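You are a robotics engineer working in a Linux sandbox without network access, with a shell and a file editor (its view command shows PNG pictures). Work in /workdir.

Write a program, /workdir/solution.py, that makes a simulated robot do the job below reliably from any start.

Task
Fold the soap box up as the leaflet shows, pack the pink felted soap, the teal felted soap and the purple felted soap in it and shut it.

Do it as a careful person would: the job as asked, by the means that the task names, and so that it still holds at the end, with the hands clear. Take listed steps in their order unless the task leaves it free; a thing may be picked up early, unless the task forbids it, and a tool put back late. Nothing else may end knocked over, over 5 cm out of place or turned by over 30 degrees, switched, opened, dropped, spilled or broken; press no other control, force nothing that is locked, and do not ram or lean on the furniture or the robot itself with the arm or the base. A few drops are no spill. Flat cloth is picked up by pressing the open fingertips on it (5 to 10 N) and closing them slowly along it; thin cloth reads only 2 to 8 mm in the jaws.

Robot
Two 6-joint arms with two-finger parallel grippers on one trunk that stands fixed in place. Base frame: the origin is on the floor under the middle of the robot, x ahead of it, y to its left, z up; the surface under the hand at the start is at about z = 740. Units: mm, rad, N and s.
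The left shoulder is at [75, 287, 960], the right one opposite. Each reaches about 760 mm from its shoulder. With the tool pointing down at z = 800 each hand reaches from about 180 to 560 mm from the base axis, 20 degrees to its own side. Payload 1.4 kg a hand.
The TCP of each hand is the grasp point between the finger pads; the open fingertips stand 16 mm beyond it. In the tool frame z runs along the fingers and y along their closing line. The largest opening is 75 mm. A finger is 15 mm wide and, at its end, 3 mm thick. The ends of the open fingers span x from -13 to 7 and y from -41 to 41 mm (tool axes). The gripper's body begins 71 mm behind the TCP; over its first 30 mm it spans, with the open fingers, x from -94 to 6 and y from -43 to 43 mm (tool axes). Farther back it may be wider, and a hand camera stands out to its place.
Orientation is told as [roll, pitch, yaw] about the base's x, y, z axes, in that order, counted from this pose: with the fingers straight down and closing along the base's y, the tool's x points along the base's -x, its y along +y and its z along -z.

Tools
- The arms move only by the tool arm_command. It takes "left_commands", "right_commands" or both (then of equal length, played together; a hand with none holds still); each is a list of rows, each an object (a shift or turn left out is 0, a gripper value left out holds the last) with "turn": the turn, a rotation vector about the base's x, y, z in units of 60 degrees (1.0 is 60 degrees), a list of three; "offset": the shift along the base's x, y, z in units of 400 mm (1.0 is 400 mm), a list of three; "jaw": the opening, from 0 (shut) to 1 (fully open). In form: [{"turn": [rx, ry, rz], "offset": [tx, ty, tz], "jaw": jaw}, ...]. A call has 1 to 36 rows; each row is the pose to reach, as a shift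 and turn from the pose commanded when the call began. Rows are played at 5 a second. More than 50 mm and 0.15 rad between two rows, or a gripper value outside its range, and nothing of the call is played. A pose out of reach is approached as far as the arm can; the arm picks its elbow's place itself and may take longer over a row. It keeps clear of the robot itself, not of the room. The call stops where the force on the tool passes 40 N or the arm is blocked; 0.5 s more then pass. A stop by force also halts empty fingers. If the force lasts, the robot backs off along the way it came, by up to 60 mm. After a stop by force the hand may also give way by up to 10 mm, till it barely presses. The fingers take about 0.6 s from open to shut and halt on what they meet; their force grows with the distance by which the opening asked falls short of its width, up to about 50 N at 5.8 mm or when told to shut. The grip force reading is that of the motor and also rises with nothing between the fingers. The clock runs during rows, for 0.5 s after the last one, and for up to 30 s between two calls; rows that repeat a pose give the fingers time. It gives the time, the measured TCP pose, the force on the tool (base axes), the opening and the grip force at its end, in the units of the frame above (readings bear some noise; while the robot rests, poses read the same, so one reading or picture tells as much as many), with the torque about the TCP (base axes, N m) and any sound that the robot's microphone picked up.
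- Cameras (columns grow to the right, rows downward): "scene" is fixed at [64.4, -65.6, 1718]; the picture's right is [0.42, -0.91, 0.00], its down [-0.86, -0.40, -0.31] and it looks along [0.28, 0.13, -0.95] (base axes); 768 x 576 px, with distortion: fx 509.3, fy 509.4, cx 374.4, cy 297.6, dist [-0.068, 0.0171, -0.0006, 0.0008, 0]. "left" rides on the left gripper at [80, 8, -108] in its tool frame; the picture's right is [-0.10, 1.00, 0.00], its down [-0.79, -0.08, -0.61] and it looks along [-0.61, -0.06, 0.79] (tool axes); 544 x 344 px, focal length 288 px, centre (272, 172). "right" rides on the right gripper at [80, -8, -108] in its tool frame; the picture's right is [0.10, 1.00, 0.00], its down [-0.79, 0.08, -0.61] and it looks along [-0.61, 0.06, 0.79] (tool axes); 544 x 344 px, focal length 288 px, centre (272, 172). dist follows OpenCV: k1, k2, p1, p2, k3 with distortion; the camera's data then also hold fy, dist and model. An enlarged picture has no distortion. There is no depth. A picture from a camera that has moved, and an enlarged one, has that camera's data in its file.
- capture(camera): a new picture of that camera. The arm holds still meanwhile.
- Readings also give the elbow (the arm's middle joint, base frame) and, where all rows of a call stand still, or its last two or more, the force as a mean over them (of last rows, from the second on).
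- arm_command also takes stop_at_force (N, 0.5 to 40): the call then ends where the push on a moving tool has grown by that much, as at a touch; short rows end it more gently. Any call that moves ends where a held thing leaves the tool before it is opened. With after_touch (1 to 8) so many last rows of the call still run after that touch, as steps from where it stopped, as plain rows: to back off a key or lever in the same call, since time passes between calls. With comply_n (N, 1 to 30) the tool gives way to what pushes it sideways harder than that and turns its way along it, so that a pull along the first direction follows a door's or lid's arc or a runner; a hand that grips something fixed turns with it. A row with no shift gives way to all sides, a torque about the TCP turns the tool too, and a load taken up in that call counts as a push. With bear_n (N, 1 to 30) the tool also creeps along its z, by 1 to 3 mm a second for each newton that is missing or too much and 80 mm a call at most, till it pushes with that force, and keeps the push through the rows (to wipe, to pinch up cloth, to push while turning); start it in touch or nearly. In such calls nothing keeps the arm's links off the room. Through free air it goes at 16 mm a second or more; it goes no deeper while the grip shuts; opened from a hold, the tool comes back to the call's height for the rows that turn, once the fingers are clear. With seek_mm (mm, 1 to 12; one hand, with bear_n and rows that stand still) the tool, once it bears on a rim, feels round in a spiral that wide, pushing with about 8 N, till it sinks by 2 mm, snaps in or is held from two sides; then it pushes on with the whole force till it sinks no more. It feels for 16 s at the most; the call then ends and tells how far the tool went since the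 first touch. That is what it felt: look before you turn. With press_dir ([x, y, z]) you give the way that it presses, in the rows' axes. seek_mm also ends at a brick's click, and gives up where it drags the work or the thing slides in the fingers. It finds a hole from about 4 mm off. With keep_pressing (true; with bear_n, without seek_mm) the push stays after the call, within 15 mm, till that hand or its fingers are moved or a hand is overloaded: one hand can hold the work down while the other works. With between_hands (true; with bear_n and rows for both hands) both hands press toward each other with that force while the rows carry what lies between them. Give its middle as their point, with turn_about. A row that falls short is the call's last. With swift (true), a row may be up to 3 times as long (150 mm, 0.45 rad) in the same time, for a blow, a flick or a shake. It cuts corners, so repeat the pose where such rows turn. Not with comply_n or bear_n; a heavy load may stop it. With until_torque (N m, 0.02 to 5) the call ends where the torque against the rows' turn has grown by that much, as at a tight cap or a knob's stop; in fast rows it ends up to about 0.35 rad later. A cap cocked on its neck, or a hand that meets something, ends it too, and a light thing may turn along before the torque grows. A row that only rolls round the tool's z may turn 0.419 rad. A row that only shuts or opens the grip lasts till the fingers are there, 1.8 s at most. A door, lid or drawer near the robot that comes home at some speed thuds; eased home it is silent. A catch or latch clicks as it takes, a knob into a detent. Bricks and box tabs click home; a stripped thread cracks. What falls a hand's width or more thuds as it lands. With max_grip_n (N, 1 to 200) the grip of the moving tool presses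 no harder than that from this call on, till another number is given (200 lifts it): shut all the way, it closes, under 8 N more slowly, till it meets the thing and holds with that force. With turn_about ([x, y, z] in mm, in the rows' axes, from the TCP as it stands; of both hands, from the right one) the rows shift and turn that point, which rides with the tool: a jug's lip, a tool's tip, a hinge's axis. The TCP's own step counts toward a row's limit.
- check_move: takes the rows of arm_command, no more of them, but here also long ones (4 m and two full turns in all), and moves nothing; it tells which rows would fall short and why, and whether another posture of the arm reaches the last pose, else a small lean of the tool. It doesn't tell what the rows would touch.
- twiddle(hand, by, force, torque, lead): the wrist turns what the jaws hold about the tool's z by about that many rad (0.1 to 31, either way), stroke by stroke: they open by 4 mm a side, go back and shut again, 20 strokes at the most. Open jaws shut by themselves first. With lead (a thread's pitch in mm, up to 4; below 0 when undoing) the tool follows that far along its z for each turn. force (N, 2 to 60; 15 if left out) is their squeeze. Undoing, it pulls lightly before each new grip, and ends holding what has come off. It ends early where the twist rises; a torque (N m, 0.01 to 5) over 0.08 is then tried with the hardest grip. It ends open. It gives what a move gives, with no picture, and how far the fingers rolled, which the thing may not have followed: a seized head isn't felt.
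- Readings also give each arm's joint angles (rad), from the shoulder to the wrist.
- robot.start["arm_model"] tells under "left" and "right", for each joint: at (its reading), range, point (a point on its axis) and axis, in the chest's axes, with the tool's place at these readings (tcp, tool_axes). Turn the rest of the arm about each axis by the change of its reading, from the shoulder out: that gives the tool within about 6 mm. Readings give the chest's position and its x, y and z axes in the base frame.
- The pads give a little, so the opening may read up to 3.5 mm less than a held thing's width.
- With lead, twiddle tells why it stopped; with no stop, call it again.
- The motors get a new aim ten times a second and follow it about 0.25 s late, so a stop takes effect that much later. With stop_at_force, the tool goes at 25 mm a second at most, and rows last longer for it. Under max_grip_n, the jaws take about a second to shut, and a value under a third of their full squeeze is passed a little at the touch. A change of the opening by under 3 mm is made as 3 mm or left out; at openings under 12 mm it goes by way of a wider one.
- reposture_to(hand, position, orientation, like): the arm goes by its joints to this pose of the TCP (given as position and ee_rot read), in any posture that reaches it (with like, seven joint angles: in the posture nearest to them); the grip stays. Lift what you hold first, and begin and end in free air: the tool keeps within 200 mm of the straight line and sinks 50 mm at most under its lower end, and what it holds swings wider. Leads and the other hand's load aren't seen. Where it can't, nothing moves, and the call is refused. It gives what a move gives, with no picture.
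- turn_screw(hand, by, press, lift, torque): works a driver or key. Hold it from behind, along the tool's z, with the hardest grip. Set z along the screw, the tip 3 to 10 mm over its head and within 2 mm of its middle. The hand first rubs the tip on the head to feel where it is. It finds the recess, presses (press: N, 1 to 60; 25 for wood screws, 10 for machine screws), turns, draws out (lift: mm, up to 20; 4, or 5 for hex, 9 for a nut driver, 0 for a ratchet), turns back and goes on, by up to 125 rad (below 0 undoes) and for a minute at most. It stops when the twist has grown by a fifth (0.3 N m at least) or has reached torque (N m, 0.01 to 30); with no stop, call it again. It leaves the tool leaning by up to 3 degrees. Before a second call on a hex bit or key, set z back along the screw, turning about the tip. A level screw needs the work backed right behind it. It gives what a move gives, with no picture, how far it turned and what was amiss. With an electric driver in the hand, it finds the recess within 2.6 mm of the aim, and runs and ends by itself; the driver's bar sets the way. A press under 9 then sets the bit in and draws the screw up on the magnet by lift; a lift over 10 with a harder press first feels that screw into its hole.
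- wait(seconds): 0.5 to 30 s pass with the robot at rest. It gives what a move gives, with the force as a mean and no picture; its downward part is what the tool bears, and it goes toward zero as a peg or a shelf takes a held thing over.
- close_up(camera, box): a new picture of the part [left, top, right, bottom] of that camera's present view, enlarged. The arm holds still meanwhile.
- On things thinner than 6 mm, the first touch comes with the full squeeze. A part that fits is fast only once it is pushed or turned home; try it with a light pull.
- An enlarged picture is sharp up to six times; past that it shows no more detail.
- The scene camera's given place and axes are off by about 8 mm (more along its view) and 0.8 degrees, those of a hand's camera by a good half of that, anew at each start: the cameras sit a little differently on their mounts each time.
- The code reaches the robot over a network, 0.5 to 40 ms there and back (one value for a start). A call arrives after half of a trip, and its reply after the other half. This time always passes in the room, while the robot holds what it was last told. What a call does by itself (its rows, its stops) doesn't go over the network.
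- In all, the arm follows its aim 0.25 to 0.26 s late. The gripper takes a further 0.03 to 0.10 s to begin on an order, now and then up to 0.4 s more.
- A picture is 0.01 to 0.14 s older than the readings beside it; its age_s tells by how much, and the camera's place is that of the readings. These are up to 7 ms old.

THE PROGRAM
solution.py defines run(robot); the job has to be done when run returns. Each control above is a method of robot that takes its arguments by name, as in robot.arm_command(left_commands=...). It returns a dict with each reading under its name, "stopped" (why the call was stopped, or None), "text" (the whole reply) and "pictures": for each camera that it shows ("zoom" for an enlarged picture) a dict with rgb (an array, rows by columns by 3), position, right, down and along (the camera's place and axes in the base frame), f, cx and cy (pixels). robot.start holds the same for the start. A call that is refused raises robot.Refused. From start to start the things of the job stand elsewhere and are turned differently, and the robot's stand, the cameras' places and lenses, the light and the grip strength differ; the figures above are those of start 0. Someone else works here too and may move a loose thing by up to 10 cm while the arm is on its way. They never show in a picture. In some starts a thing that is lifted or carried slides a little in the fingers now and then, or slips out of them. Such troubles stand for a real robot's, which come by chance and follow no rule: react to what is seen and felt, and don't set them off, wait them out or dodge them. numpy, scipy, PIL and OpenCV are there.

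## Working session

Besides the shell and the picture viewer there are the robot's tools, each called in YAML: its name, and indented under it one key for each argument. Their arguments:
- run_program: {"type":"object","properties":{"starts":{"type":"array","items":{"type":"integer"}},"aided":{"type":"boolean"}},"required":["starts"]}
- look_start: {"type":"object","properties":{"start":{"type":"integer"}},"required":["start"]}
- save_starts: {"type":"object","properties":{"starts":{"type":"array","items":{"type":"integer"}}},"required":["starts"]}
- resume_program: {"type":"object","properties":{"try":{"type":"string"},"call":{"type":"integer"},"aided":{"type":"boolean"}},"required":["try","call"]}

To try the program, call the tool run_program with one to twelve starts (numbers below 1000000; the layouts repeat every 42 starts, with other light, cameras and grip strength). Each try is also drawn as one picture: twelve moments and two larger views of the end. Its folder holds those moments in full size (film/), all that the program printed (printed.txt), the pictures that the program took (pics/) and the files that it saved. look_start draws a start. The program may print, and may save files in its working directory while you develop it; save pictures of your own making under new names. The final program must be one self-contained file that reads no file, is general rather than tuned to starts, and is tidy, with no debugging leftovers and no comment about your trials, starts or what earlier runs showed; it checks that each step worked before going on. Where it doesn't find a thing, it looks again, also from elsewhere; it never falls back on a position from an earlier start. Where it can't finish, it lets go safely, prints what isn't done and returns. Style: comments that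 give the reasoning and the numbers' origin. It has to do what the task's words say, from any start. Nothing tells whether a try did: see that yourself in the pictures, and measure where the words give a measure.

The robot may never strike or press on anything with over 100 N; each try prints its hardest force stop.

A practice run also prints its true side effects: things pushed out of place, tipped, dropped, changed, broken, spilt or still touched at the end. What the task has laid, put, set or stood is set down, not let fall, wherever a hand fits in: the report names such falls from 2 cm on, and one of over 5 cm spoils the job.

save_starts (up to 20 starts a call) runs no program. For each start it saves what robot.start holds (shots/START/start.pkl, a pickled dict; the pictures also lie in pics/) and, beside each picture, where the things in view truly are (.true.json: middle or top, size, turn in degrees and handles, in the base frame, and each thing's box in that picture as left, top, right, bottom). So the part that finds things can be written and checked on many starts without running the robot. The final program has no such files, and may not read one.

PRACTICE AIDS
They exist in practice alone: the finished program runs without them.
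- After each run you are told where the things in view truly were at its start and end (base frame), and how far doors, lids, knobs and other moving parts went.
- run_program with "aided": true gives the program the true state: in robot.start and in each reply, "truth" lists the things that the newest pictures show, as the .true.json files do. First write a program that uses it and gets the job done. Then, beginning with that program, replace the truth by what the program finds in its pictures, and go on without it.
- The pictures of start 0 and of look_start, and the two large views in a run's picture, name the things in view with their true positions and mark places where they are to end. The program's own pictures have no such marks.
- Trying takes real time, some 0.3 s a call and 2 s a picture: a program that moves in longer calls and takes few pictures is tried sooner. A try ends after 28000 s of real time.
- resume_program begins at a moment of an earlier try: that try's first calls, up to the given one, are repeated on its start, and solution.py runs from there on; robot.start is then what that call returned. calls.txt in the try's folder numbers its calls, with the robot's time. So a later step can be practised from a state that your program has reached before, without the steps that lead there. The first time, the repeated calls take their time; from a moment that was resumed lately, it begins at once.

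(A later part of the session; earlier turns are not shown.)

View /workdir/tmp/m0.png

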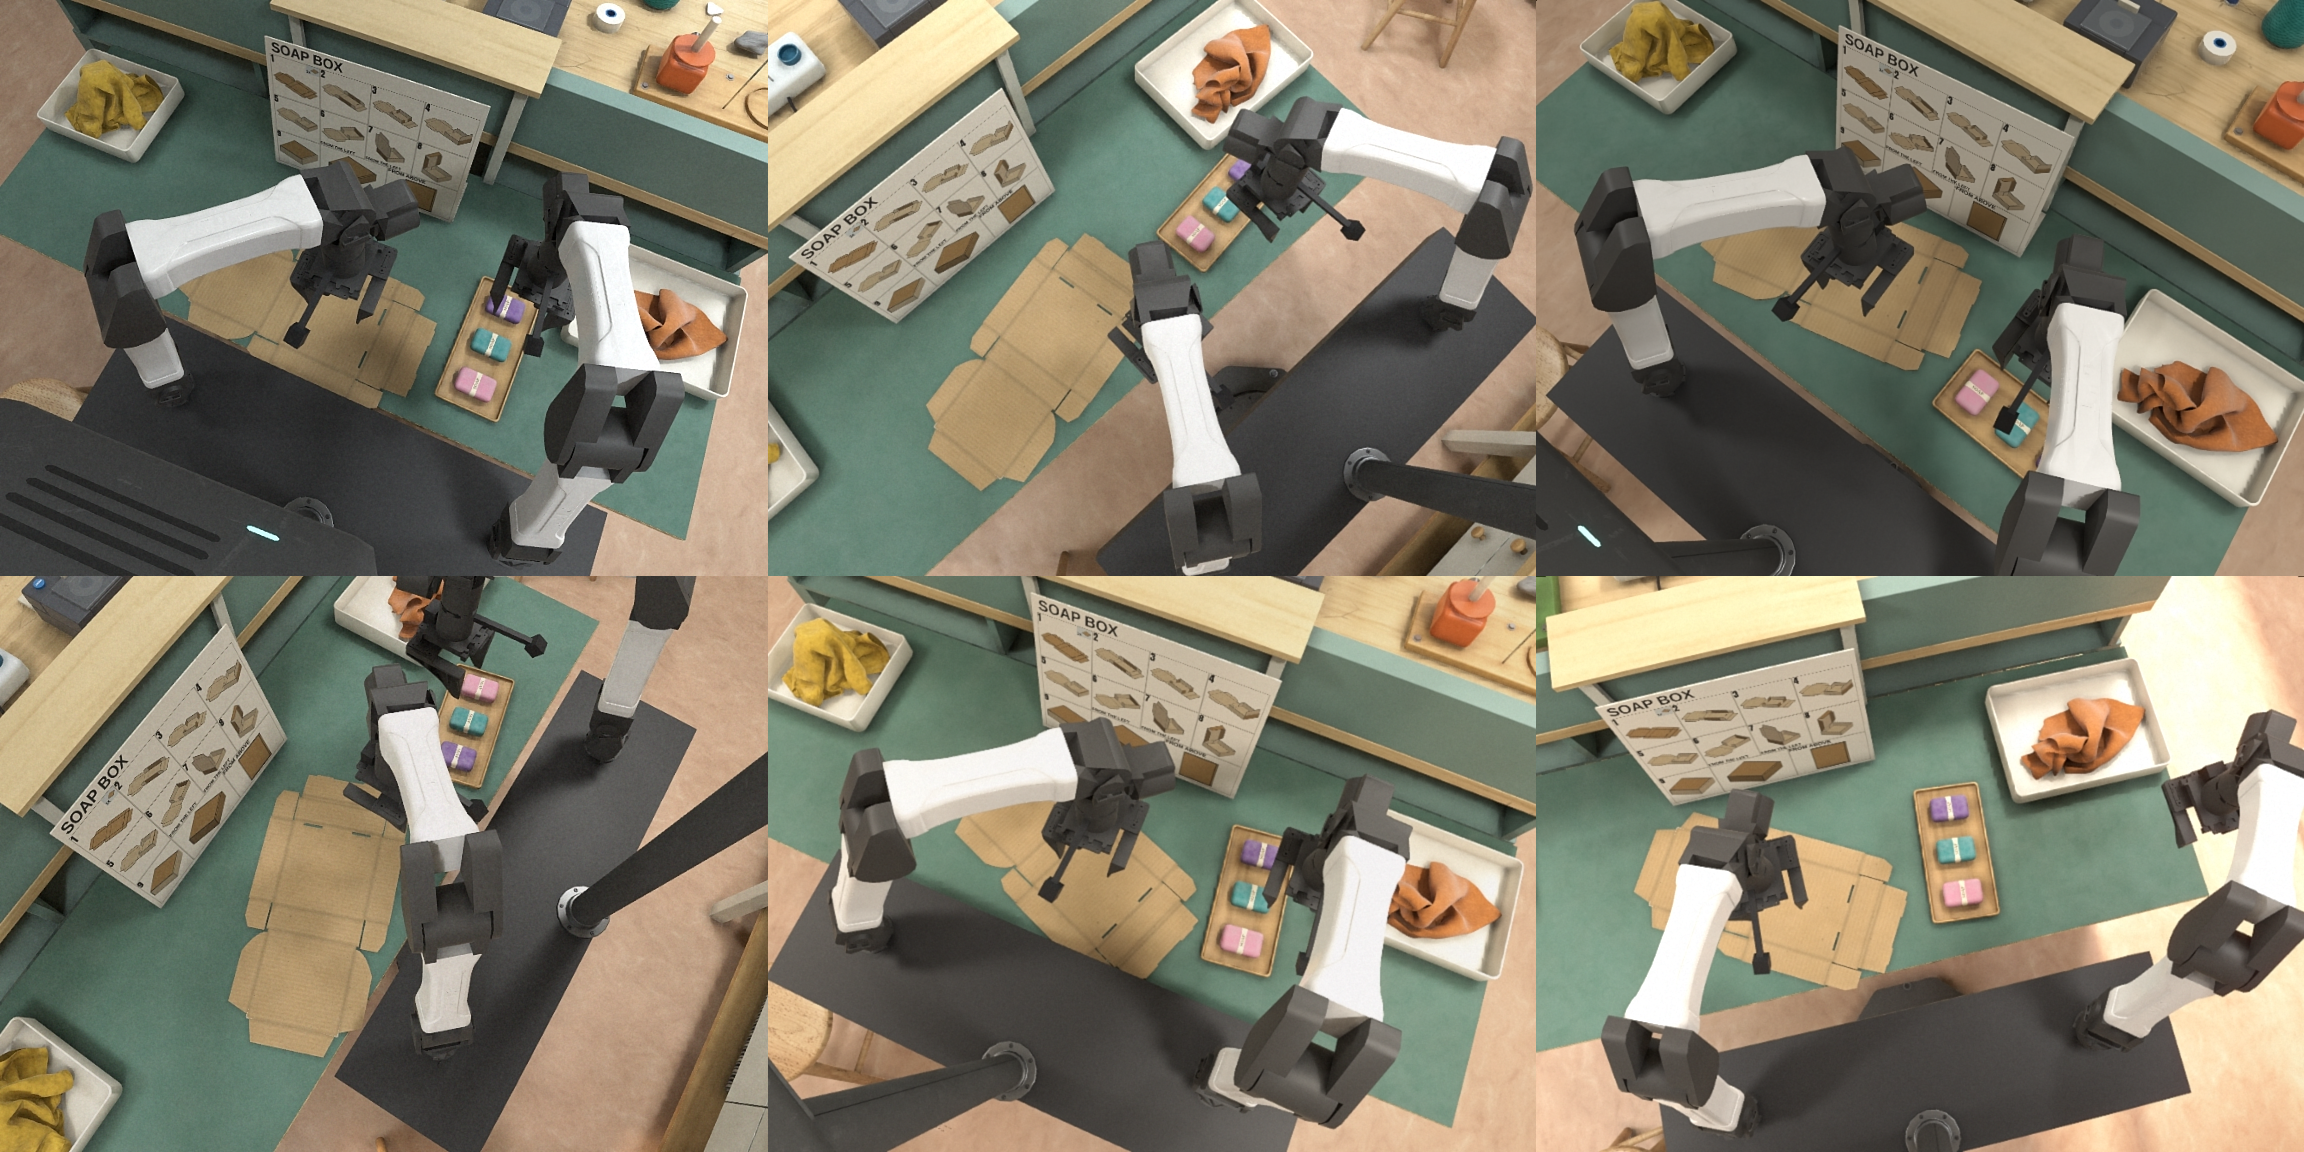

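View /workdir/tmp/m6.png

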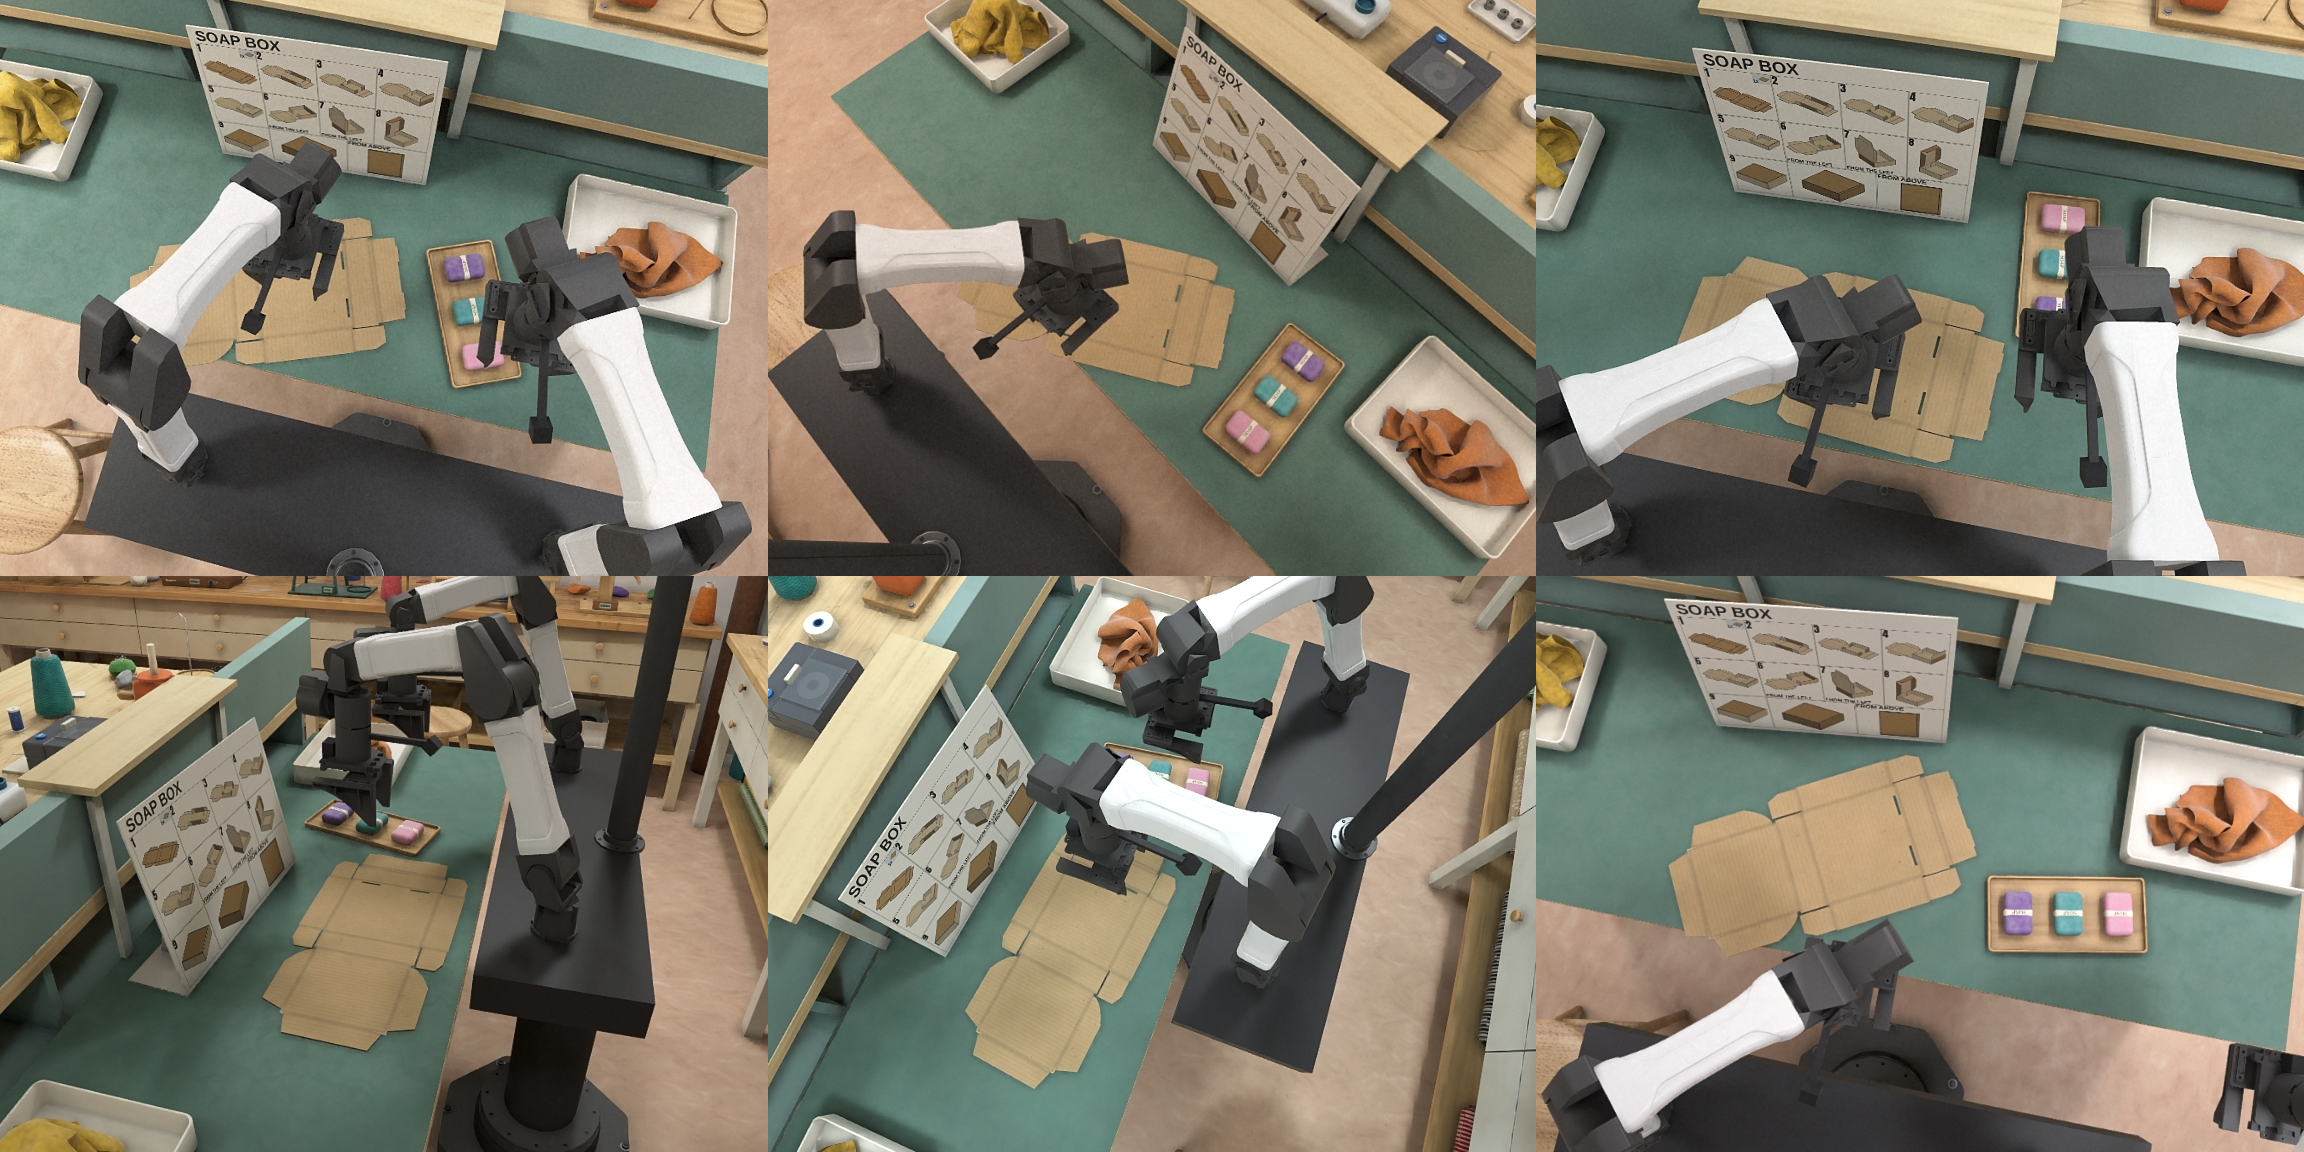

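```bash
cd /workdir; cat > solution.py <<'E'
import numpy as np
from PIL import Image
def run(robot):
    print(robot.start.get('truth'))
    def cu(n,box,cam='scene'):
        r=robot.close_up(camera=cam,box=box)
        p=r['pictures']['zoom']
        print(n,{k:(v if k!='rgb' else v.shape) for k,v in p.items()}, r['text'])
    cu('a',[120,10,430,180])
    cu('b',[130,30,290,110])
    cu('c',[270,35,430,115])
    cu('d',[140,80,300,160])
    cu('e',[270,90,430,170])
    cu('f',[120,160,460,400])
    cu('g',[320,170,460,340])
    cu('h',[120,220,290,390])
E
python3 - <<'E'
import json
for x in json.load(open('/workdir/shots/11/pics/000_scene.true.json'))['things']: print(x)
E
```

```text
{'name': 'soap box', 'centre': [545.0, 94.0, 741.0], 'size': [173.0, 173.0, 3.0], 'yaw': 29.0, 'tilt': 0, 'foot_top_z': [740.0, 743.0], 'box': [265, 207, 387, 329]}
{'name': 'pink felted soap', 'centre': [507.0, -360.0, 755.0], 'size': [74.0, 48.0, 23.0], 'yaw': 11.0, 'tilt': 0, 'foot_top_z': [744.0, 767.0], 'box': [567, 316, 597, 361]}
{'name': 'soap box inside', 'top': [544.0, 96.0, 743.0], 'size': [146.0, 136.0], 'yaw': 29.0}
{'name': 'teal felted soap', 'centre': [492.0, -277.0, 755.0], 'size': [74.0, 48.0, 23.0], 'yaw': 11.0, 'tilt': 0, 'foot_top_z': [744.0, 767.0], 'box': [517, 316, 547, 360]}
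{'name': 'purple felted soap', 'centre': [476.0, -193.0, 755.0], 'size': [74.0, 48.0, 23.0], 'yaw': 11.0, 'tilt': 0, 'foot_top_z': [744.0, 767.0], 'box': [467, 316, 497, 359]}
{'name': 'soap box left back ear', 'centre': [396.0, 137.0, 741.0], 'handles': [[395.0, 159.0, 741.0]], 'moves': 'turns', 'axis': [0.88, 0.48, 0.0], 'pivot': [408.0, 114.0, 741.0], 'now': 0.0, 'shut_open': [90.0, 0.0], 'box': [264, 330, 301, 359]}
{'name': 'soap box left side', 'centre': [449.0, 41.0, 741.0], 'moves': 'turns', 'axis': [-0.48, 0.88, 0.0], 'pivot': [469.0, 53.0, 741.0], 'now': 0.0, 'shut_open': [90.0, 0.0], 'box': [293, 300, 394, 354]}
{'name': 'soap box left lid wing', 'centre': [352.0, 237.0, 741.0], 'handles': [[336.0, 240.0, 741.0]], 'moves': 'turns', 'axis': [-0.48, 0.88, 0.0], 'pivot': [369.0, 243.0, 741.0], 'now': 0.0, 'shut_open': [90.0, 0.0], 'box': [177, 336, 261, 381]}
{'name': 'soap box left front ear', 'centre': [503.0, -57.0, 741.0], 'handles': [[522.0, -73.0, 741.0]], 'moves': 'turns', 'axis': [-0.88, -0.48, 0.0], 'pivot': [488.0, -32.0, 741.0], 'now': -0.0, 'shut_open': [90.0, 0.0], 'box': [386, 292, 425, 324]}
{'name': 'soap box back wall', 'centre': [492.0, 191.0, 741.0], 'moves': 'turns', 'axis': [0.88, 0.48, 0.0], 'pivot': [503.0, 170.0, 741.0], 'now': -0.0, 'shut_open': [90.0, 0.0], 'box': [238, 237, 291, 337]}
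{'name': 'soap box lid', 'centre': [441.0, 283.0, 741.0], 'moves': 'turns', 'axis': [0.88, 0.48, 0.0], 'pivot': [481.0, 211.0, 741.0], 'now': 0.0, 'shut_open': [90.0, 0.0], 'box': [151, 246, 264, 364]}
{'name': 'soap box front wall', 'centre': [598.0, -2.0, 741.0], 'moves': 'turns', 'axis': [-0.88, -0.48, 0.0], 'pivot': [587.0, 18.0, 741.0], 'now': -0.0, 'shut_open': [90.0, 0.0], 'box': [358, 200, 414, 299]}
{'name': 'soap box wall top', 'centre': [611.0, -26.0, 741.0], 'moves': 'turns', 'axis': [-0.88, -0.48, 0.0], 'pivot': [609.0, -23.0, 741.0], 'now': -0.0, 'shut_open': [90.0, 0.0], 'box': [384, 201, 417, 290]}
{'name': 'soap box lid flap', 'centre': [393.0, 371.0, 741.0], 'handles': [[387.0, 381.0, 741.0]], 'moves': 'turns', 'axis': [0.88, 0.48, 0.0], 'pivot': [402.0, 354.0, 741.0], 'now': 0.0, 'shut_open': [90.0, 0.0], 'box': [133, 276, 173, 361]}
{'name': 'soap box inner wall', 'centre': [624.0, -49.0, 741.0], 'handles': [[631.0, -62.0, 741.0]], 'moves': 'turns', 'axis': [-0.88, -0.48, 0.0], 'pivot': [613.0, -29.0, 741.0], 'now': 0.0, 'shut_open': [90.0, 0.0], 'box': [387, 195, 441, 288]}
{'name': 'soap tray', 'centre': [492.0, -277.0, 746.0], 'size': [130.0, 270.0, 12.0], 'yaw': 11.0, 'tilt': 0, 'foot_top_z': [740.0, 752.0], 'box': [452, 299, 612, 378]}
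```

run_program:
  starts: [11]
  aided: true

```text
start 11: the program ran to its end; ended at 0 s after 8 calls; force stops 0; side effects: none; picture: runs/004_start11/film.png
truly, at the start (base frame, mm): soap box middle [545.0, 94.0, 741.0], turned 29.0 degrees; pink felted soap middle [507.0, -360.0, 755.0], turned 11.0 degrees; soap box inside top [544.0, 96.0, 743.0], turned 29.0 degrees; teal felted soap middle [492.0, -277.0, 755.0], turned 11.0 degrees; purple felted soap middle [476.0, -193.0, 755.0], turned 11.0 degrees; soap box left back ear middle [396.0, 137.0, 741.0], turned to 0.0 degrees (shut 90.0, open 0.0); soap box left side middle [449.0, 41.0, 741.0], turned to 0.0 degrees (shut 90.0, open 0.0); soap box left lid wing middle [352.0, 237.0, 741.0], turned to 0.0 degrees (shut 90.0, open 0.0); soap box left front ear middle [503.0, -57.0, 741.0], turned to -0.0 degrees (shut 90.0, open 0.0); soap box back wall middle [492.0, 191.0, 741.0], turned to -0.0 degrees (shut 90.0, open 0.0); soap box lid middle [441.0, 283.0, 741.0], turned to 0.0 degrees (shut 90.0, open 0.0); soap box front wall middle [598.0, -2.0, 741.0], turned to -0.0 degrees (shut 90.0, open 0.0); soap box wall top middle [611.0, -26.0, 741.0], turned to -0.0 degrees (shut 90.0, open 0.0); soap box lid flap middle [393.0, 371.0, 741.0], turned to 0.0 degrees (shut 90.0, open 0.0); soap box inner wall middle [624.0, -49.0, 741.0], turned to 0.0 degrees (shut 90.0, open 0.0); soap tray middle [492.0, -277.0, 746.0], turned 11.0 degrees
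truly, at the end (base frame, mm): soap box middle [545.0, 94.0, 741.0], turned 29.0 degrees; pink felted soap middle [507.0, -360.0, 755.0], turned 11.0 degrees; soap box inside top [544.0, 96.0, 743.0], turned 29.0 degrees; teal felted soap middle [492.0, -277.0, 755.0], turned 11.0 degrees; purple felted soap middle [476.0, -193.0, 755.0], turned 11.0 degrees; soap box left back ear middle [396.0, 137.0, 741.0], turned to 0.0 degrees (shut 90.0, open 0.0); soap box left side middle [449.0, 41.0, 741.0], turned to 0.0 degrees (shut 90.0, open 0.0); soap box left lid wing middle [352.0, 237.0, 741.0], turned to 0.0 degrees (shut 90.0, open 0.0); soap box left front ear middle [503.0, -57.0, 741.0], turned to -0.0 degrees (shut 90.0, open 0.0); soap box back wall middle [492.0, 191.0, 741.0], turned to -0.0 degrees (shut 90.0, open 0.0); soap box lid middle [441.0, 283.0, 741.0], turned to 0.0 degrees (shut 90.0, open 0.0); soap box front wall middle [598.0, -2.0, 741.0], turned to -0.0 degrees (shut 90.0, open 0.0); soap box wall top middle [611.0, -26.0, 741.0], turned to -0.0 degrees (shut 90.0, open 0.0); soap box lid flap middle [393.0, 371.0, 741.0], turned to 0.0 degrees (shut 90.0, open 0.0); soap box inner wall middle [624.0, -49.0, 741.0], turned to 0.0 degrees (shut 90.0, open 0.0); soap tray middle [492.0, -277.0, 746.0], turned 11.0 degrees
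truly, parts that move: soap box left back ear turns from 90 (shut) to 0 (open) degrees: 0 at the start, 0 to 0 on the way, 0 at the end; soap box left side turns from 90 (shut) to 0 (open) degrees: 0 at the start, 0 to 0 on the way, 0 at the end; soap box left lid wing turns from 90 (shut) to 0 (open) degrees: 0 at the start, 0 to 0 on the way, 0 at the end; soap box left front ear turns from 90 (shut) to 0 (open) degrees: -0 at the start, -0 to -0 on the way, -0 at the end; soap box back wall turns from 90 (shut) to 0 (open) degrees: -0 at the start, -0 to -0 on the way, -0 at the end; soap box lid turns from 90 (shut) to 0 (open) degrees: 0 at the start, 0 to 0 on the way, 0 at the end; soap box front wall turns from 90 (shut) to 0 (open) degrees: -0 at the start, -0 to -0 on the way, -0 at the end; soap box wall top turns from 90 (shut) to 0 (open) degrees: -0 at the start, -0 to -0 on the way, -0 at the end
yaw': 11.0, 'tilt': 0, 'foot_top_z': [740.0, 752.0]}]
a {'position': array([ 303.3,  -55.7, 1874.5]), 'right': array([ 0.2099, -0.9777,  0.    ]), 'down': array([-0.961 , -0.2063, -0.1839]), 'along': array([ 0.1798,  0.0386, -0.9829]), 'f': 1619.0, 'cx': 631.5, 'cy': 750.6, 'age_s': 0.061, 'rgb': (576, 768, 3)} 2.43 times; it has an f, cx and cy of its own
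b {'position': array([ 303.3,  -55.7, 1874.5]), 'right': array([ 0.2099, -0.9777,  0.    ]), 'down': array([-0.961 , -0.2063, -0.1839]), 'along': array([ 0.1798,  0.0386, -0.9829]), 'f': 3115.4, 'cx': 1164.8, 'cy': 1365.7, 'age_s': 0.091, 'rgb': (576, 768, 3)} 4.67 times; it has an f, cx and cy of its own
c {'position': array([ 303.3,  -55.7, 1874.5]), 'right': array([ 0.2099, -0.9777,  0.    ]), 'down': array([-0.961 , -0.2063, -0.1839]), 'along': array([ 0.1798,  0.0386, -0.9829]), 'f': 3165.0, 'cx': 501.7, 'cy': 1353.3, 'age_s': 0.064, 'rgb': (576, 768, 3)} 4.75 times; it has an f, cx and cy of its own
d {'position': array([ 303.3,  -55.7, 1874.5]), 'right': array([ 0.2099, -0.9777,  0.    ]), 'down': array([-0.961 , -0.2063, -0.1839]), 'along': array([ 0.1798,  0.0386, -0.9829]), 'f': 3133.4, 'cx': 1119.0, 'cy': 1130.9, 'age_s': 0.038, 'rgb': (576, 768, 3)} 4.70 times; it has an f, cx and cy of its own
e {'position': array([ 303.3,  -55.7, 1874.5]), 'right': array([ 0.2099, -0.9777,  0.    ]), 'down': array([-0.961 , -0.2063, -0.1839]), 'along': array([ 0.1798,  0.0386, -0.9829]), 'f': 3176.9, 'cx': 501.5, 'cy': 1090.5, 'age_s': 0.068, 'rgb': (576, 768, 3)} 4.76 times; it has an f, cx and cy of its own
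f {'position': array([ 303.3,  -55.7, 1874.5]), 'right': array([ 0.2099, -0.9777,  0.    ]), 'down': array([-0.961 , -0.2063, -0.1839]), 'along': array([ 0.1798,  0.0386, -0.9829]), 'f': 1490.0, 'cx': 576.0, 'cy': 327.7, 'age_s': 0.051, 'rgb': (576, 768, 3)} 2.23 times; it has an f, cx and cy of its own
g {'position': array([ 303.3,  -55.7, 1874.5]), 'right': array([ 0.2099, -0.9777,  0.    ]), 'down': array([-0.961 , -0.2063, -0.1839]), 'along': array([ 0.1798,  0.0386, -0.9829]), 'f': 2255.3, 'cx': 331.0, 'cy': 432.4, 'age_s': 0.091, 'rgb': (576, 768, 3)} 3.38 times; it has an f, cx and cy of its own
h {'position': array([ 303.3,  -55.7, 1874.5]), 'right': array([ 0.2099, -0.9777,  0.    ]), 'down': array([-0.961 , -0.2063, -0.1839]), 'along': array([ 0.1798,  0.0386, -0.9829]), 'f': 2233.9, 'cx': 956.7, 'cy': 262.6, 'age_s': 0.065, 'rgb': (576, 768, 3)} 3.35 times; it has an f, cx and cy of its own
```

```bash
cd /workdir; ls -R runs/004_start11; cat runs/004_start11/calls.txt; head -c 9000 runs/004_start11/printed.txt | tr '}' '\n' | head -40; python3 -c "
from PIL import Image
import numpy as np,glob
f=sorted(glob.glob('runs/004_start11/pics/*zoom*.png'));print(f)
I=[np.array(Image.open(x).convert('RGB')) for x in f]
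Image.fromarray(np.vstack([np.hstack(I[1:3]),np.hstack(I[3:5])])).save('tmp/a.png')
Image.fromarray(np.vstack([np.hstack([I[0],I[5]]),np.hstack([I[7],I[6]])])).save('tmp/b.png')
"
```

```text
runs/004_start11:
calls.txt
film
film.png
pics
printed.txt
solution.py

runs/004_start11/film:
00_0s.png
01_0s.png
02_0s.png
03_0s.png
04_0s.png
05_0s.png
06_0s.png
07_0s.png
08_0s.png
09_0s.png
10_0s.png
11_0s.png

runs/004_start11/pics:
000_left.json
000_left.png
000_right.json
000_right.png
000_scene.json
000_scene.png
001_zoom.json
001_zoom.png
002_zoom.json
002_zoom.png
003_zoom.json
003_zoom.png
004_zoom.json
004_zoom.png
005_zoom.json
005_zoom.png
006_zoom.json
006_zoom.png
007_zoom.json
007_zoom.png
008_zoom.json
008_zoom.png
1 0.1 s close_up
2 0.1 s close_up
3 0.1 s close_up
4 0.2 s close_up
5 0.2 s close_up
6 0.2 s close_up
7 0.3 s close_up
8 0.3 s close_up
[{'name': 'soap box', 'centre': [545.0, 94.0, 741.0], 'size': [173.0, 173.0, 3.0], 'yaw': 29.0, 'tilt': 0, 'foot_top_z': [740.0, 743.0]
, {'name': 'pink felted soap', 'centre': [507.0, -360.0, 755.0], 'size': [74.0, 48.0, 23.0], 'yaw': 11.0, 'tilt': 0, 'foot_top_z': [744.0, 767.0]
, {'name': 'soap box inside', 'top': [544.0, 96.0, 743.0], 'size': [146.0, 136.0], 'yaw': 29.0
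, {'name': 'teal felted soap', 'centre': [492.0, -277.0, 755.0], 'size': [74.0, 48.0, 23.0], 'yaw': 11.0, 'tilt': 0, 'foot_top_z': [744.0, 767.0]
, {'name': 'purple felted soap', 'centre': [476.0, -193.0, 755.0], 'size': [74.0, 48.0, 23.0], 'yaw': 11.0, 'tilt': 0, 'foot_top_z': [744.0, 767.0]
, {'name': 'soap box left back ear', 'centre': [396.0, 137.0, 741.0], 'handles': [[395.0, 159.0, 741.0]], 'moves': 'turns', 'axis': [0.88, 0.48, 0.0], 'pivot': [408.0, 114.0, 741.0], 'now': 0.0, 'shut_open': [90.0, 0.0]
, {'name': 'soap box left side', 'centre': [449.0, 41.0, 741.0], 'moves': 'turns', 'axis': [-0.48, 0.88, 0.0], 'pivot': [469.0, 53.0, 741.0], 'now': 0.0, 'shut_open': [90.0, 0.0]
, {'name': 'soap box left lid wing', 'centre': [352.0, 237.0, 741.0], 'handles': [[336.0, 240.0, 741.0]], 'moves': 'turns', 'axis': [-0.48, 0.88, 0.0], 'pivot': [369.0, 243.0, 741.0], 'now': 0.0, 'shut_open': [90.0, 0.0]
, {'name': 'soap box left front ear', 'centre': [503.0, -57.0, 741.0], 'handles': [[522.0, -73.0, 741.0]], 'moves': 'turns', 'axis': [-0.88, -0.48, 0.0], 'pivot': [488.0, -32.0, 741.0], 'now': -0.0, 'shut_open': [90.0, 0.0]
, {'name': 'soap box back wall', 'centre': [492.0, 191.0, 741.0], 'moves': 'turns', 'axis': [0.88, 0.48, 0.0], 'pivot': [503.0, 170.0, 741.0], 'now': -0.0, 'shut_open': [90.0, 0.0]
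, {'name': 'soap box lid', 'centre': [441.0, 283.0, 741.0], 'moves': 'turns', 'axis': [0.88, 0.48, 0.0], 'pivot': [481.0, 211.0, 741.0], 'now': 0.0, 'shut_open': [90.0, 0.0]
, {'name': 'soap box front wall', 'centre': [598.0, -2.0, 741.0], 'moves': 'turns', 'axis': [-0.88, -0.48, 0.0], 'pivot': [587.0, 18.0, 741.0], 'now': -0.0, 'shut_open': [90.0, 0.0]
, {'name': 'soap box wall top', 'centre': [611.0, -26.0, 741.0], 'moves': 'turns', 'axis': [-0.88, -0.48, 0.0], 'pivot': [609.0, -23.0, 741.0], 'now': -0.0, 'shut_open': [90.0, 0.0]
, {'name': 'soap box lid flap', 'centre': [393.0, 371.0, 741.0], 'handles': [[387.0, 381.0, 741.0]], 'moves': 'turns', 'axis': [0.88, 0.48, 0.0], 'pivot': [402.0, 354.0, 741.0], 'now': 0.0, 'shut_open': [90.0, 0.0]
, {'name': 'soap box inner wall', 'centre': [624.0, -49.0, 741.0], 'handles': [[631.0, -62.0, 741.0]], 'moves': 'turns', 'axis': [-0.88, -0.48, 0.0], 'pivot': [613.0, -29.0, 741.0], 'now': 0.0, 'shut_open': [90.0, 0.0]
, {'name': 'soap tray', 'centre': [492.0, -277.0, 746.0], 'size': [130.0, 270.0, 12.0], 'yaw': 11.0, 'tilt': 0, 'foot_top_z': [740.0, 752.0]
]
a {'position': array([ 303.3,  -55.7, 1874.5]), 'right': array([ 0.2099, -0.9777,  0.    ]), 'down': array([-0.961 , -0.2063, -0.1839]), 'along': array([ 0.1798,  0.0386, -0.9829]), 'f': 1619.0, 'cx': 631.5, 'cy': 750.6, 'age_s': 0.061, 'rgb': (576, 768, 3)
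 2.43 times; it has an f, cx and cy of its own
b {'position': array([ 303.3,  -55.7, 1874.5]), 'right': array([ 0.2099, -0.9777,  0.    ]), 'down': array([-0.961 , -0.2063, -0.1839]), 'along': array([ 0.1798,  0.0386, -0.9829]), 'f': 3115.4, 'cx': 1164.8, 'cy': 1365.7, 'age_s': 0.091, 'rgb': (576, 768, 3)
 4.67 times; it has an f, cx and cy of its own
c {'position': array([ 303.3,  -55.7, 1874.5]), 'right': array([ 0.2099, -0.9777,  0.    ]), 'down': array([-0.961 , -0.2063, -0.1839]), 'along': array([ 0.1798,  0.0386, -0.9829]), 'f': 3165.0, 'cx': 501.7, 'cy': 1353.3, 'age_s': 0.064, 'rgb': (576, 768, 3)
 4.75 times; it has an f, cx and cy of its own
d {'position': array([ 303.3,  -55.7, 1874.5]), 'right': array([ 0.2099, -0.9777,  0.    ]), 'down': array([-0.961 , -0.2063, -0.1839]), 'along': array([ 0.1798,  0.0386, -0.9829]), 'f': 3133.4, 'cx': 1119.0, 'cy': 1130.9, 'age_s': 0.038, 'rgb': (576, 768, 3)
 4.70 times; it has an f, cx and cy of its own
e {'position': array([ 303.3,  -55.7, 1874.5]), 'right': array([ 0.2099, -0.9777,  0.    ]), 'down': array([-0.961 , -0.2063, -0.1839]), 'along': array([ 0.1798,  0.0386, -0.9829]), 'f': 3176.9, 'cx': 501.5, 'cy': 1090.5, 'age_s': 0.068, 'rgb': (576, 768, 3)
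 4.76 times; it has an f, cx and cy of its own
f {'position': array([ 303.3,  -55.7, 1874.5]), 'right': array([ 0.2099, -0.9777,  0.    ]), 'down': array([-0.961 , -0.2063, -0.1839]), 'along': array([ 0.1798,  0.0386, -0.9829]), 'f': 1490.0, 'cx': 576.0, 'cy': 327.7, 'age_s': 0.051, 'rgb': (576, 768, 3)
 2.23 times; it has an f, cx and cy of its own
g {'position': array([ 303.3,  -55.7, 1874.5]), 'right': array([ 0.2099, -0.9777,  0.    ]), 'down': array([-0.961 , -0.2063, -0.1839]), 'along': array([ 0.1798,  0.0386, -0.9829]), 'f': 2255.3, 'cx': 331.0, 'cy': 432.4, 'age_s': 0.091, 'rgb': (576, 768, 3)
 3.38 times; it has an f, cx and cy of its own
h {'position': array([ 303.3,  -55.7, 1874.5]), 'right': array([ 0.2099, -0.9777,  0.    ]), 'down': array([-0.961 , -0.2063, -0.1839]), 'along': array([ 0.1798,  0.0386, -0.9829]), 'f': 2233.9, 'cx': 956.7, 'cy': 262.6, 'age_s': 0.065, 'rgb': (576, 768, 3)
 3.35 times; it has an f, cx and cy of its own
['runs/004_start11/pics/001_zoom.png', 'runs/004_start11/pics/002_zoom.png', 'runs/004_start11/pics/003_zoom.png', 'runs/004_start11/pics/004_zoom.png', 'runs/004_start11/pics/005_zoom.png', 'runs/004_start11/pics/006_zoom.png', 'runs/004_start11/pics/007_zoom.png', 'runs/004_start11/pics/008_zoom.png']
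```

View /workdir/tmp/a.png

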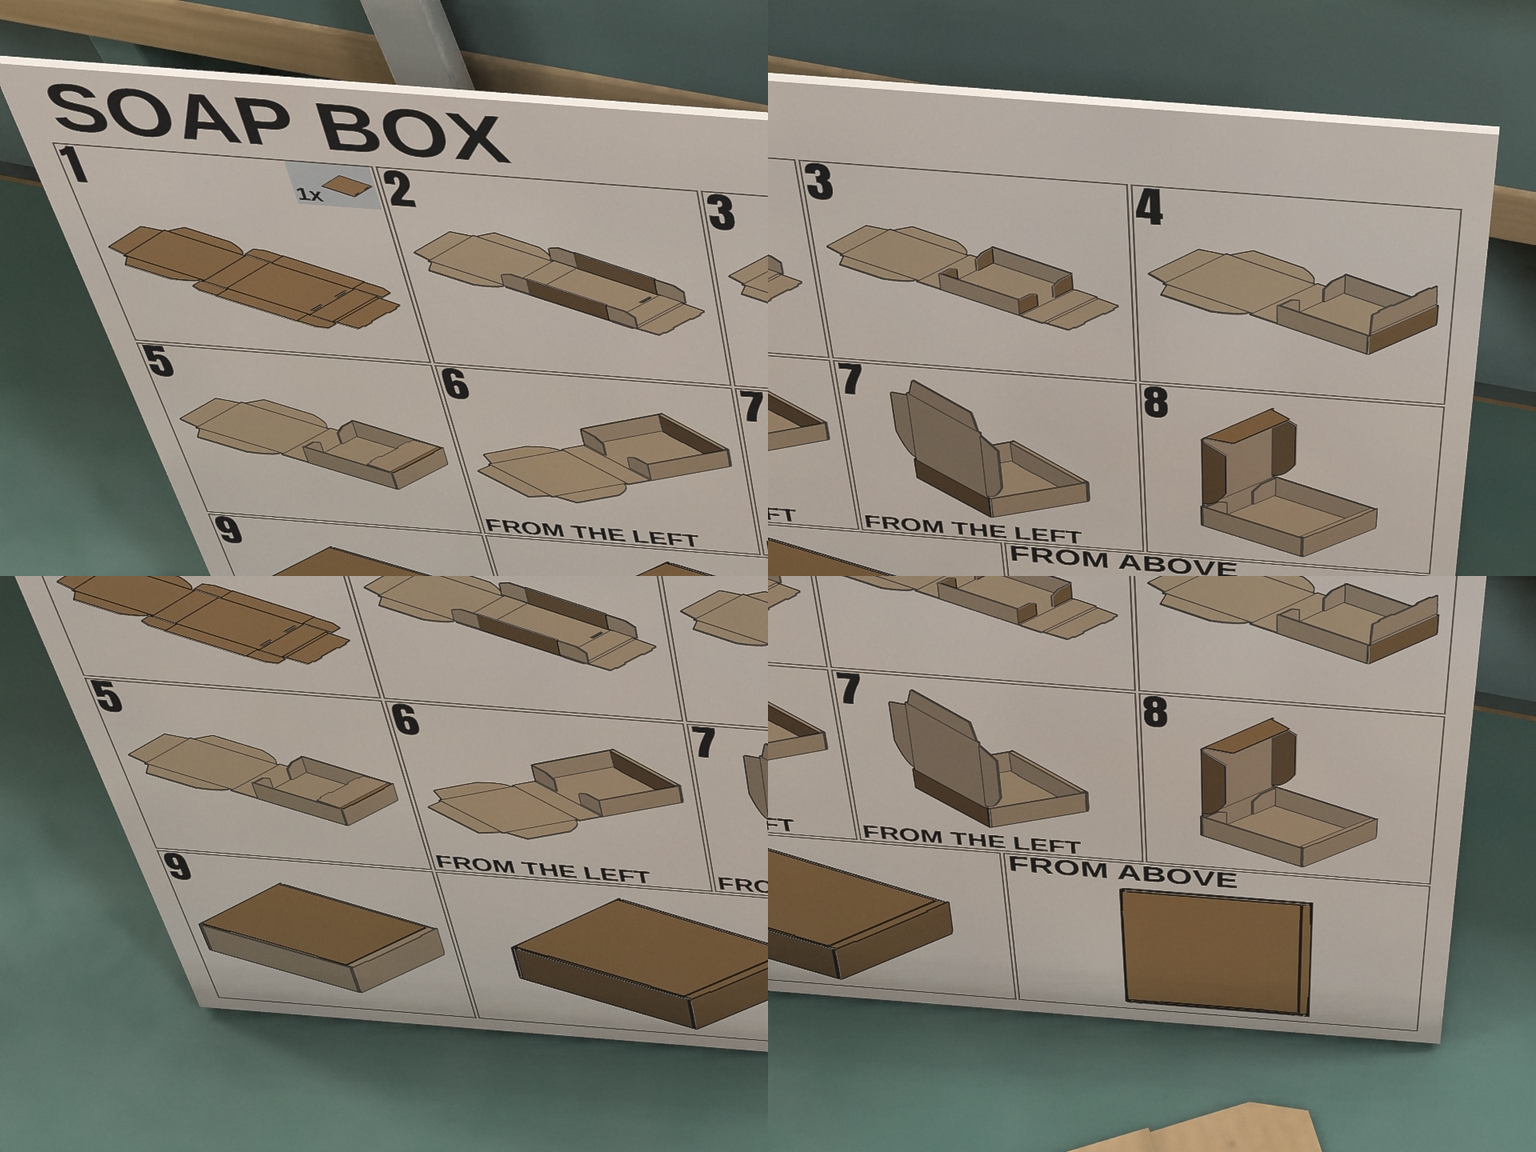

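View /workdir/tmp/b.png

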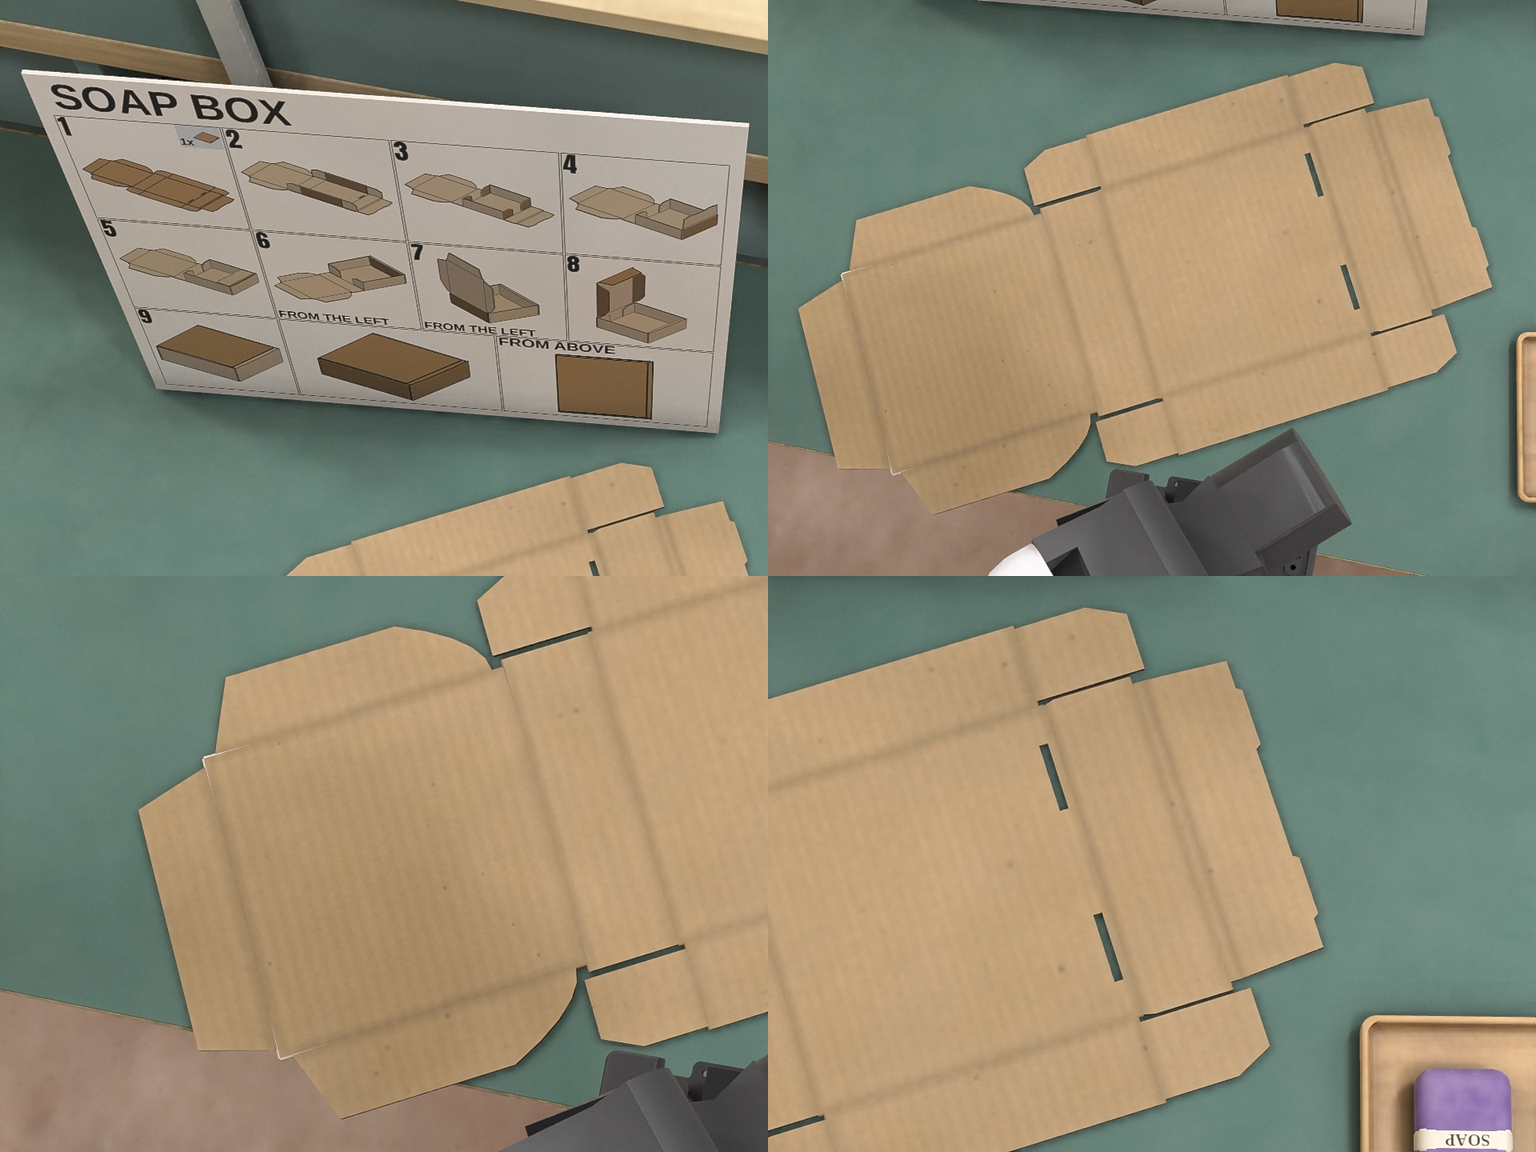

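```bash
cd /workdir; cat > util.py <<'E'
import json,numpy as np,cv2,glob,pickle
from PIL import Image
def loadpic(path):
    d=json.load(open(path.replace('.png','.json')))
    d={k:(np.array(v) if isinstance(v,list) else v) for k,v in d.items()}
    d['rgb']=np.array(Image.open(path).convert('RGB'));return d
def proj(p,X):
    X=np.asarray(X,float)-p['position']
    z=X@p['along'];x=X@p['right']/z;y=X@p['down']/z
    if 'dist' in p:
        k1,k2,p1,p2,k3=p['dist'];r=x*x+y*y;g=1+k1*r+k2*r*r+k3*r**3
        x,y=x*g+2*p1*x*y+p2*(r+2*x*x),y*g+p1*(r+2*y*y)+2*p2*x*y
    return np.stack([p['cx']+p['f']*x,p['cy']+p.get('fy',p['f'])*y],-1)
def rectify(p,c,yaw,ur,vr,s,z=743):
    u=np.arange(ur[0],ur[1],1/s);v=np.arange(vr[0],vr[1],1/s)
    V,U=np.meshgrid(v,u);a=np.radians(yaw)
    X=np.stack([c[0]+U*np.cos(a)-V*np.sin(a),c[1]+U*np.sin(a)+V*np.cos(a),U*0+z],-1)
    q=proj(p,X).astype(np.float32)
    return cv2.remap(p['rgb'],q[...,0],q[...,1],cv2.INTER_CUBIC)
E
python3 - <<'E'
import sys;sys.path.insert(0,'/workdir')
from util import *
# box-frame joint table, averaged over all saved starts
from collections import defaultdict
D=defaultdict(list)
for s in range(42):
  for cam in ('scene','left','right'):
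    t=json.load(open(f'/workdir/shots/{s}/pics/000_{cam}.true.json'))['things'];T={x['name']:x for x in t}
    if 'soap box' not in T: continue
    b=T['soap box'];c=np.array(b['centre'])
    if 'soap box back wall' not in T or 'soap box front wall' not in T: continue
    d=np.array(T['soap box back wall']['centre'])-T['soap box front wall']['centre'];a=np.arctan2(-d[0],d[1])
    R=np.array([[np.cos(a),np.sin(a),0],[-np.sin(a),np.cos(a),0],[0,0,1]])
    for x in t:
        if 'pivot' in x: D[x['name']].append(np.r_[R@(x['pivot']-c),R@(x['centre']-c),R@(x['handles'][0]-c) if 'handles' in x else [0,0,0],x['now']])
for k,v in sorted(D.items()): print(k.ljust(28),len(v),np.round(np.mean(v,0),1),np.round(np.std(v,0).max(),1))
p=loadpic('/workdir/runs/004_start11/pics/006_zoom.png')
im=rectify(p,[545,94],29,(-170,170),(-230,380),3)
Image.fromarray(im).save('/workdir/tmp/a.png')
E
```

```text
soap box back wall           126 [-1.000e-01  8.660e+01  0.000e+00 -0.000e+00  1.103e+02  0.000e+00
  0.000e+00  0.000e+00  0.000e+00  0.000e+00] 0.4
soap box front wall          126 [ 1.000e-01 -8.650e+01  0.000e+00 -0.000e+00 -1.103e+02  0.000e+00
  0.000e+00  0.000e+00  0.000e+00  0.000e+00] 0.5
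soap box inner wall          117 [-1.000e-01 -1.404e+02  0.000e+00  1.000e-01 -1.636e+02  0.000e+00
  1.000e-01 -1.786e+02  0.000e+00  0.000e+00] 0.6
soap box left back ear       126 [-110.8   83.1    0.  -110.   109.6    0.  -100.5  129.7    0.     0. ] 0.5
soap box left front ear      126 [-110.8  -83.2    0.  -110.  -112.5    0.  -100.5 -135.2    0.     0. ] 0.6
soap box left lid wing       78 [ -82.1  215.3    0.  -100.4  218.3    0.  -113.2  228.9    0.     0. ] 0.6
soap box left side           126 [ -86.6    0.     0.  -110.2   -0.     0.     0.     0.     0.     0. ] 0.5
soap box lid                 60 [ 0.000e+00  1.335e+02  0.000e+00 -1.000e-01  2.153e+02  0.000e+00
  0.000e+00  0.000e+00  0.000e+00  0.000e+00] 0.6
soap box lid flap            6 [3.000e-01 2.971e+02 0.000e+00 5.000e-01 3.161e+02 0.000e+00 4.000e-01
 3.278e+02 0.000e+00 0.000e+00] 0.8
soap box right back ear      75 [110.7  83.4   0.  110.  109.8   0.  105.7 129.9   0.    0. ] 0.5
soap box right front ear     75 [ 110.7  -83.1    0.   110.  -112.3    0.   105.7 -135.1    0.     0. ] 0.5
soap box right side          123 [8.650e+01 1.000e-01 0.000e+00 1.101e+02 1.000e-01 0.000e+00 0.000e+00
 0.000e+00 0.000e+00 0.000e+00] 0.4
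soap box wall top            126 [   0.  -133.6    0.     0.  -137.1    0.     0.     0.     0.     0. ] 0.5
```

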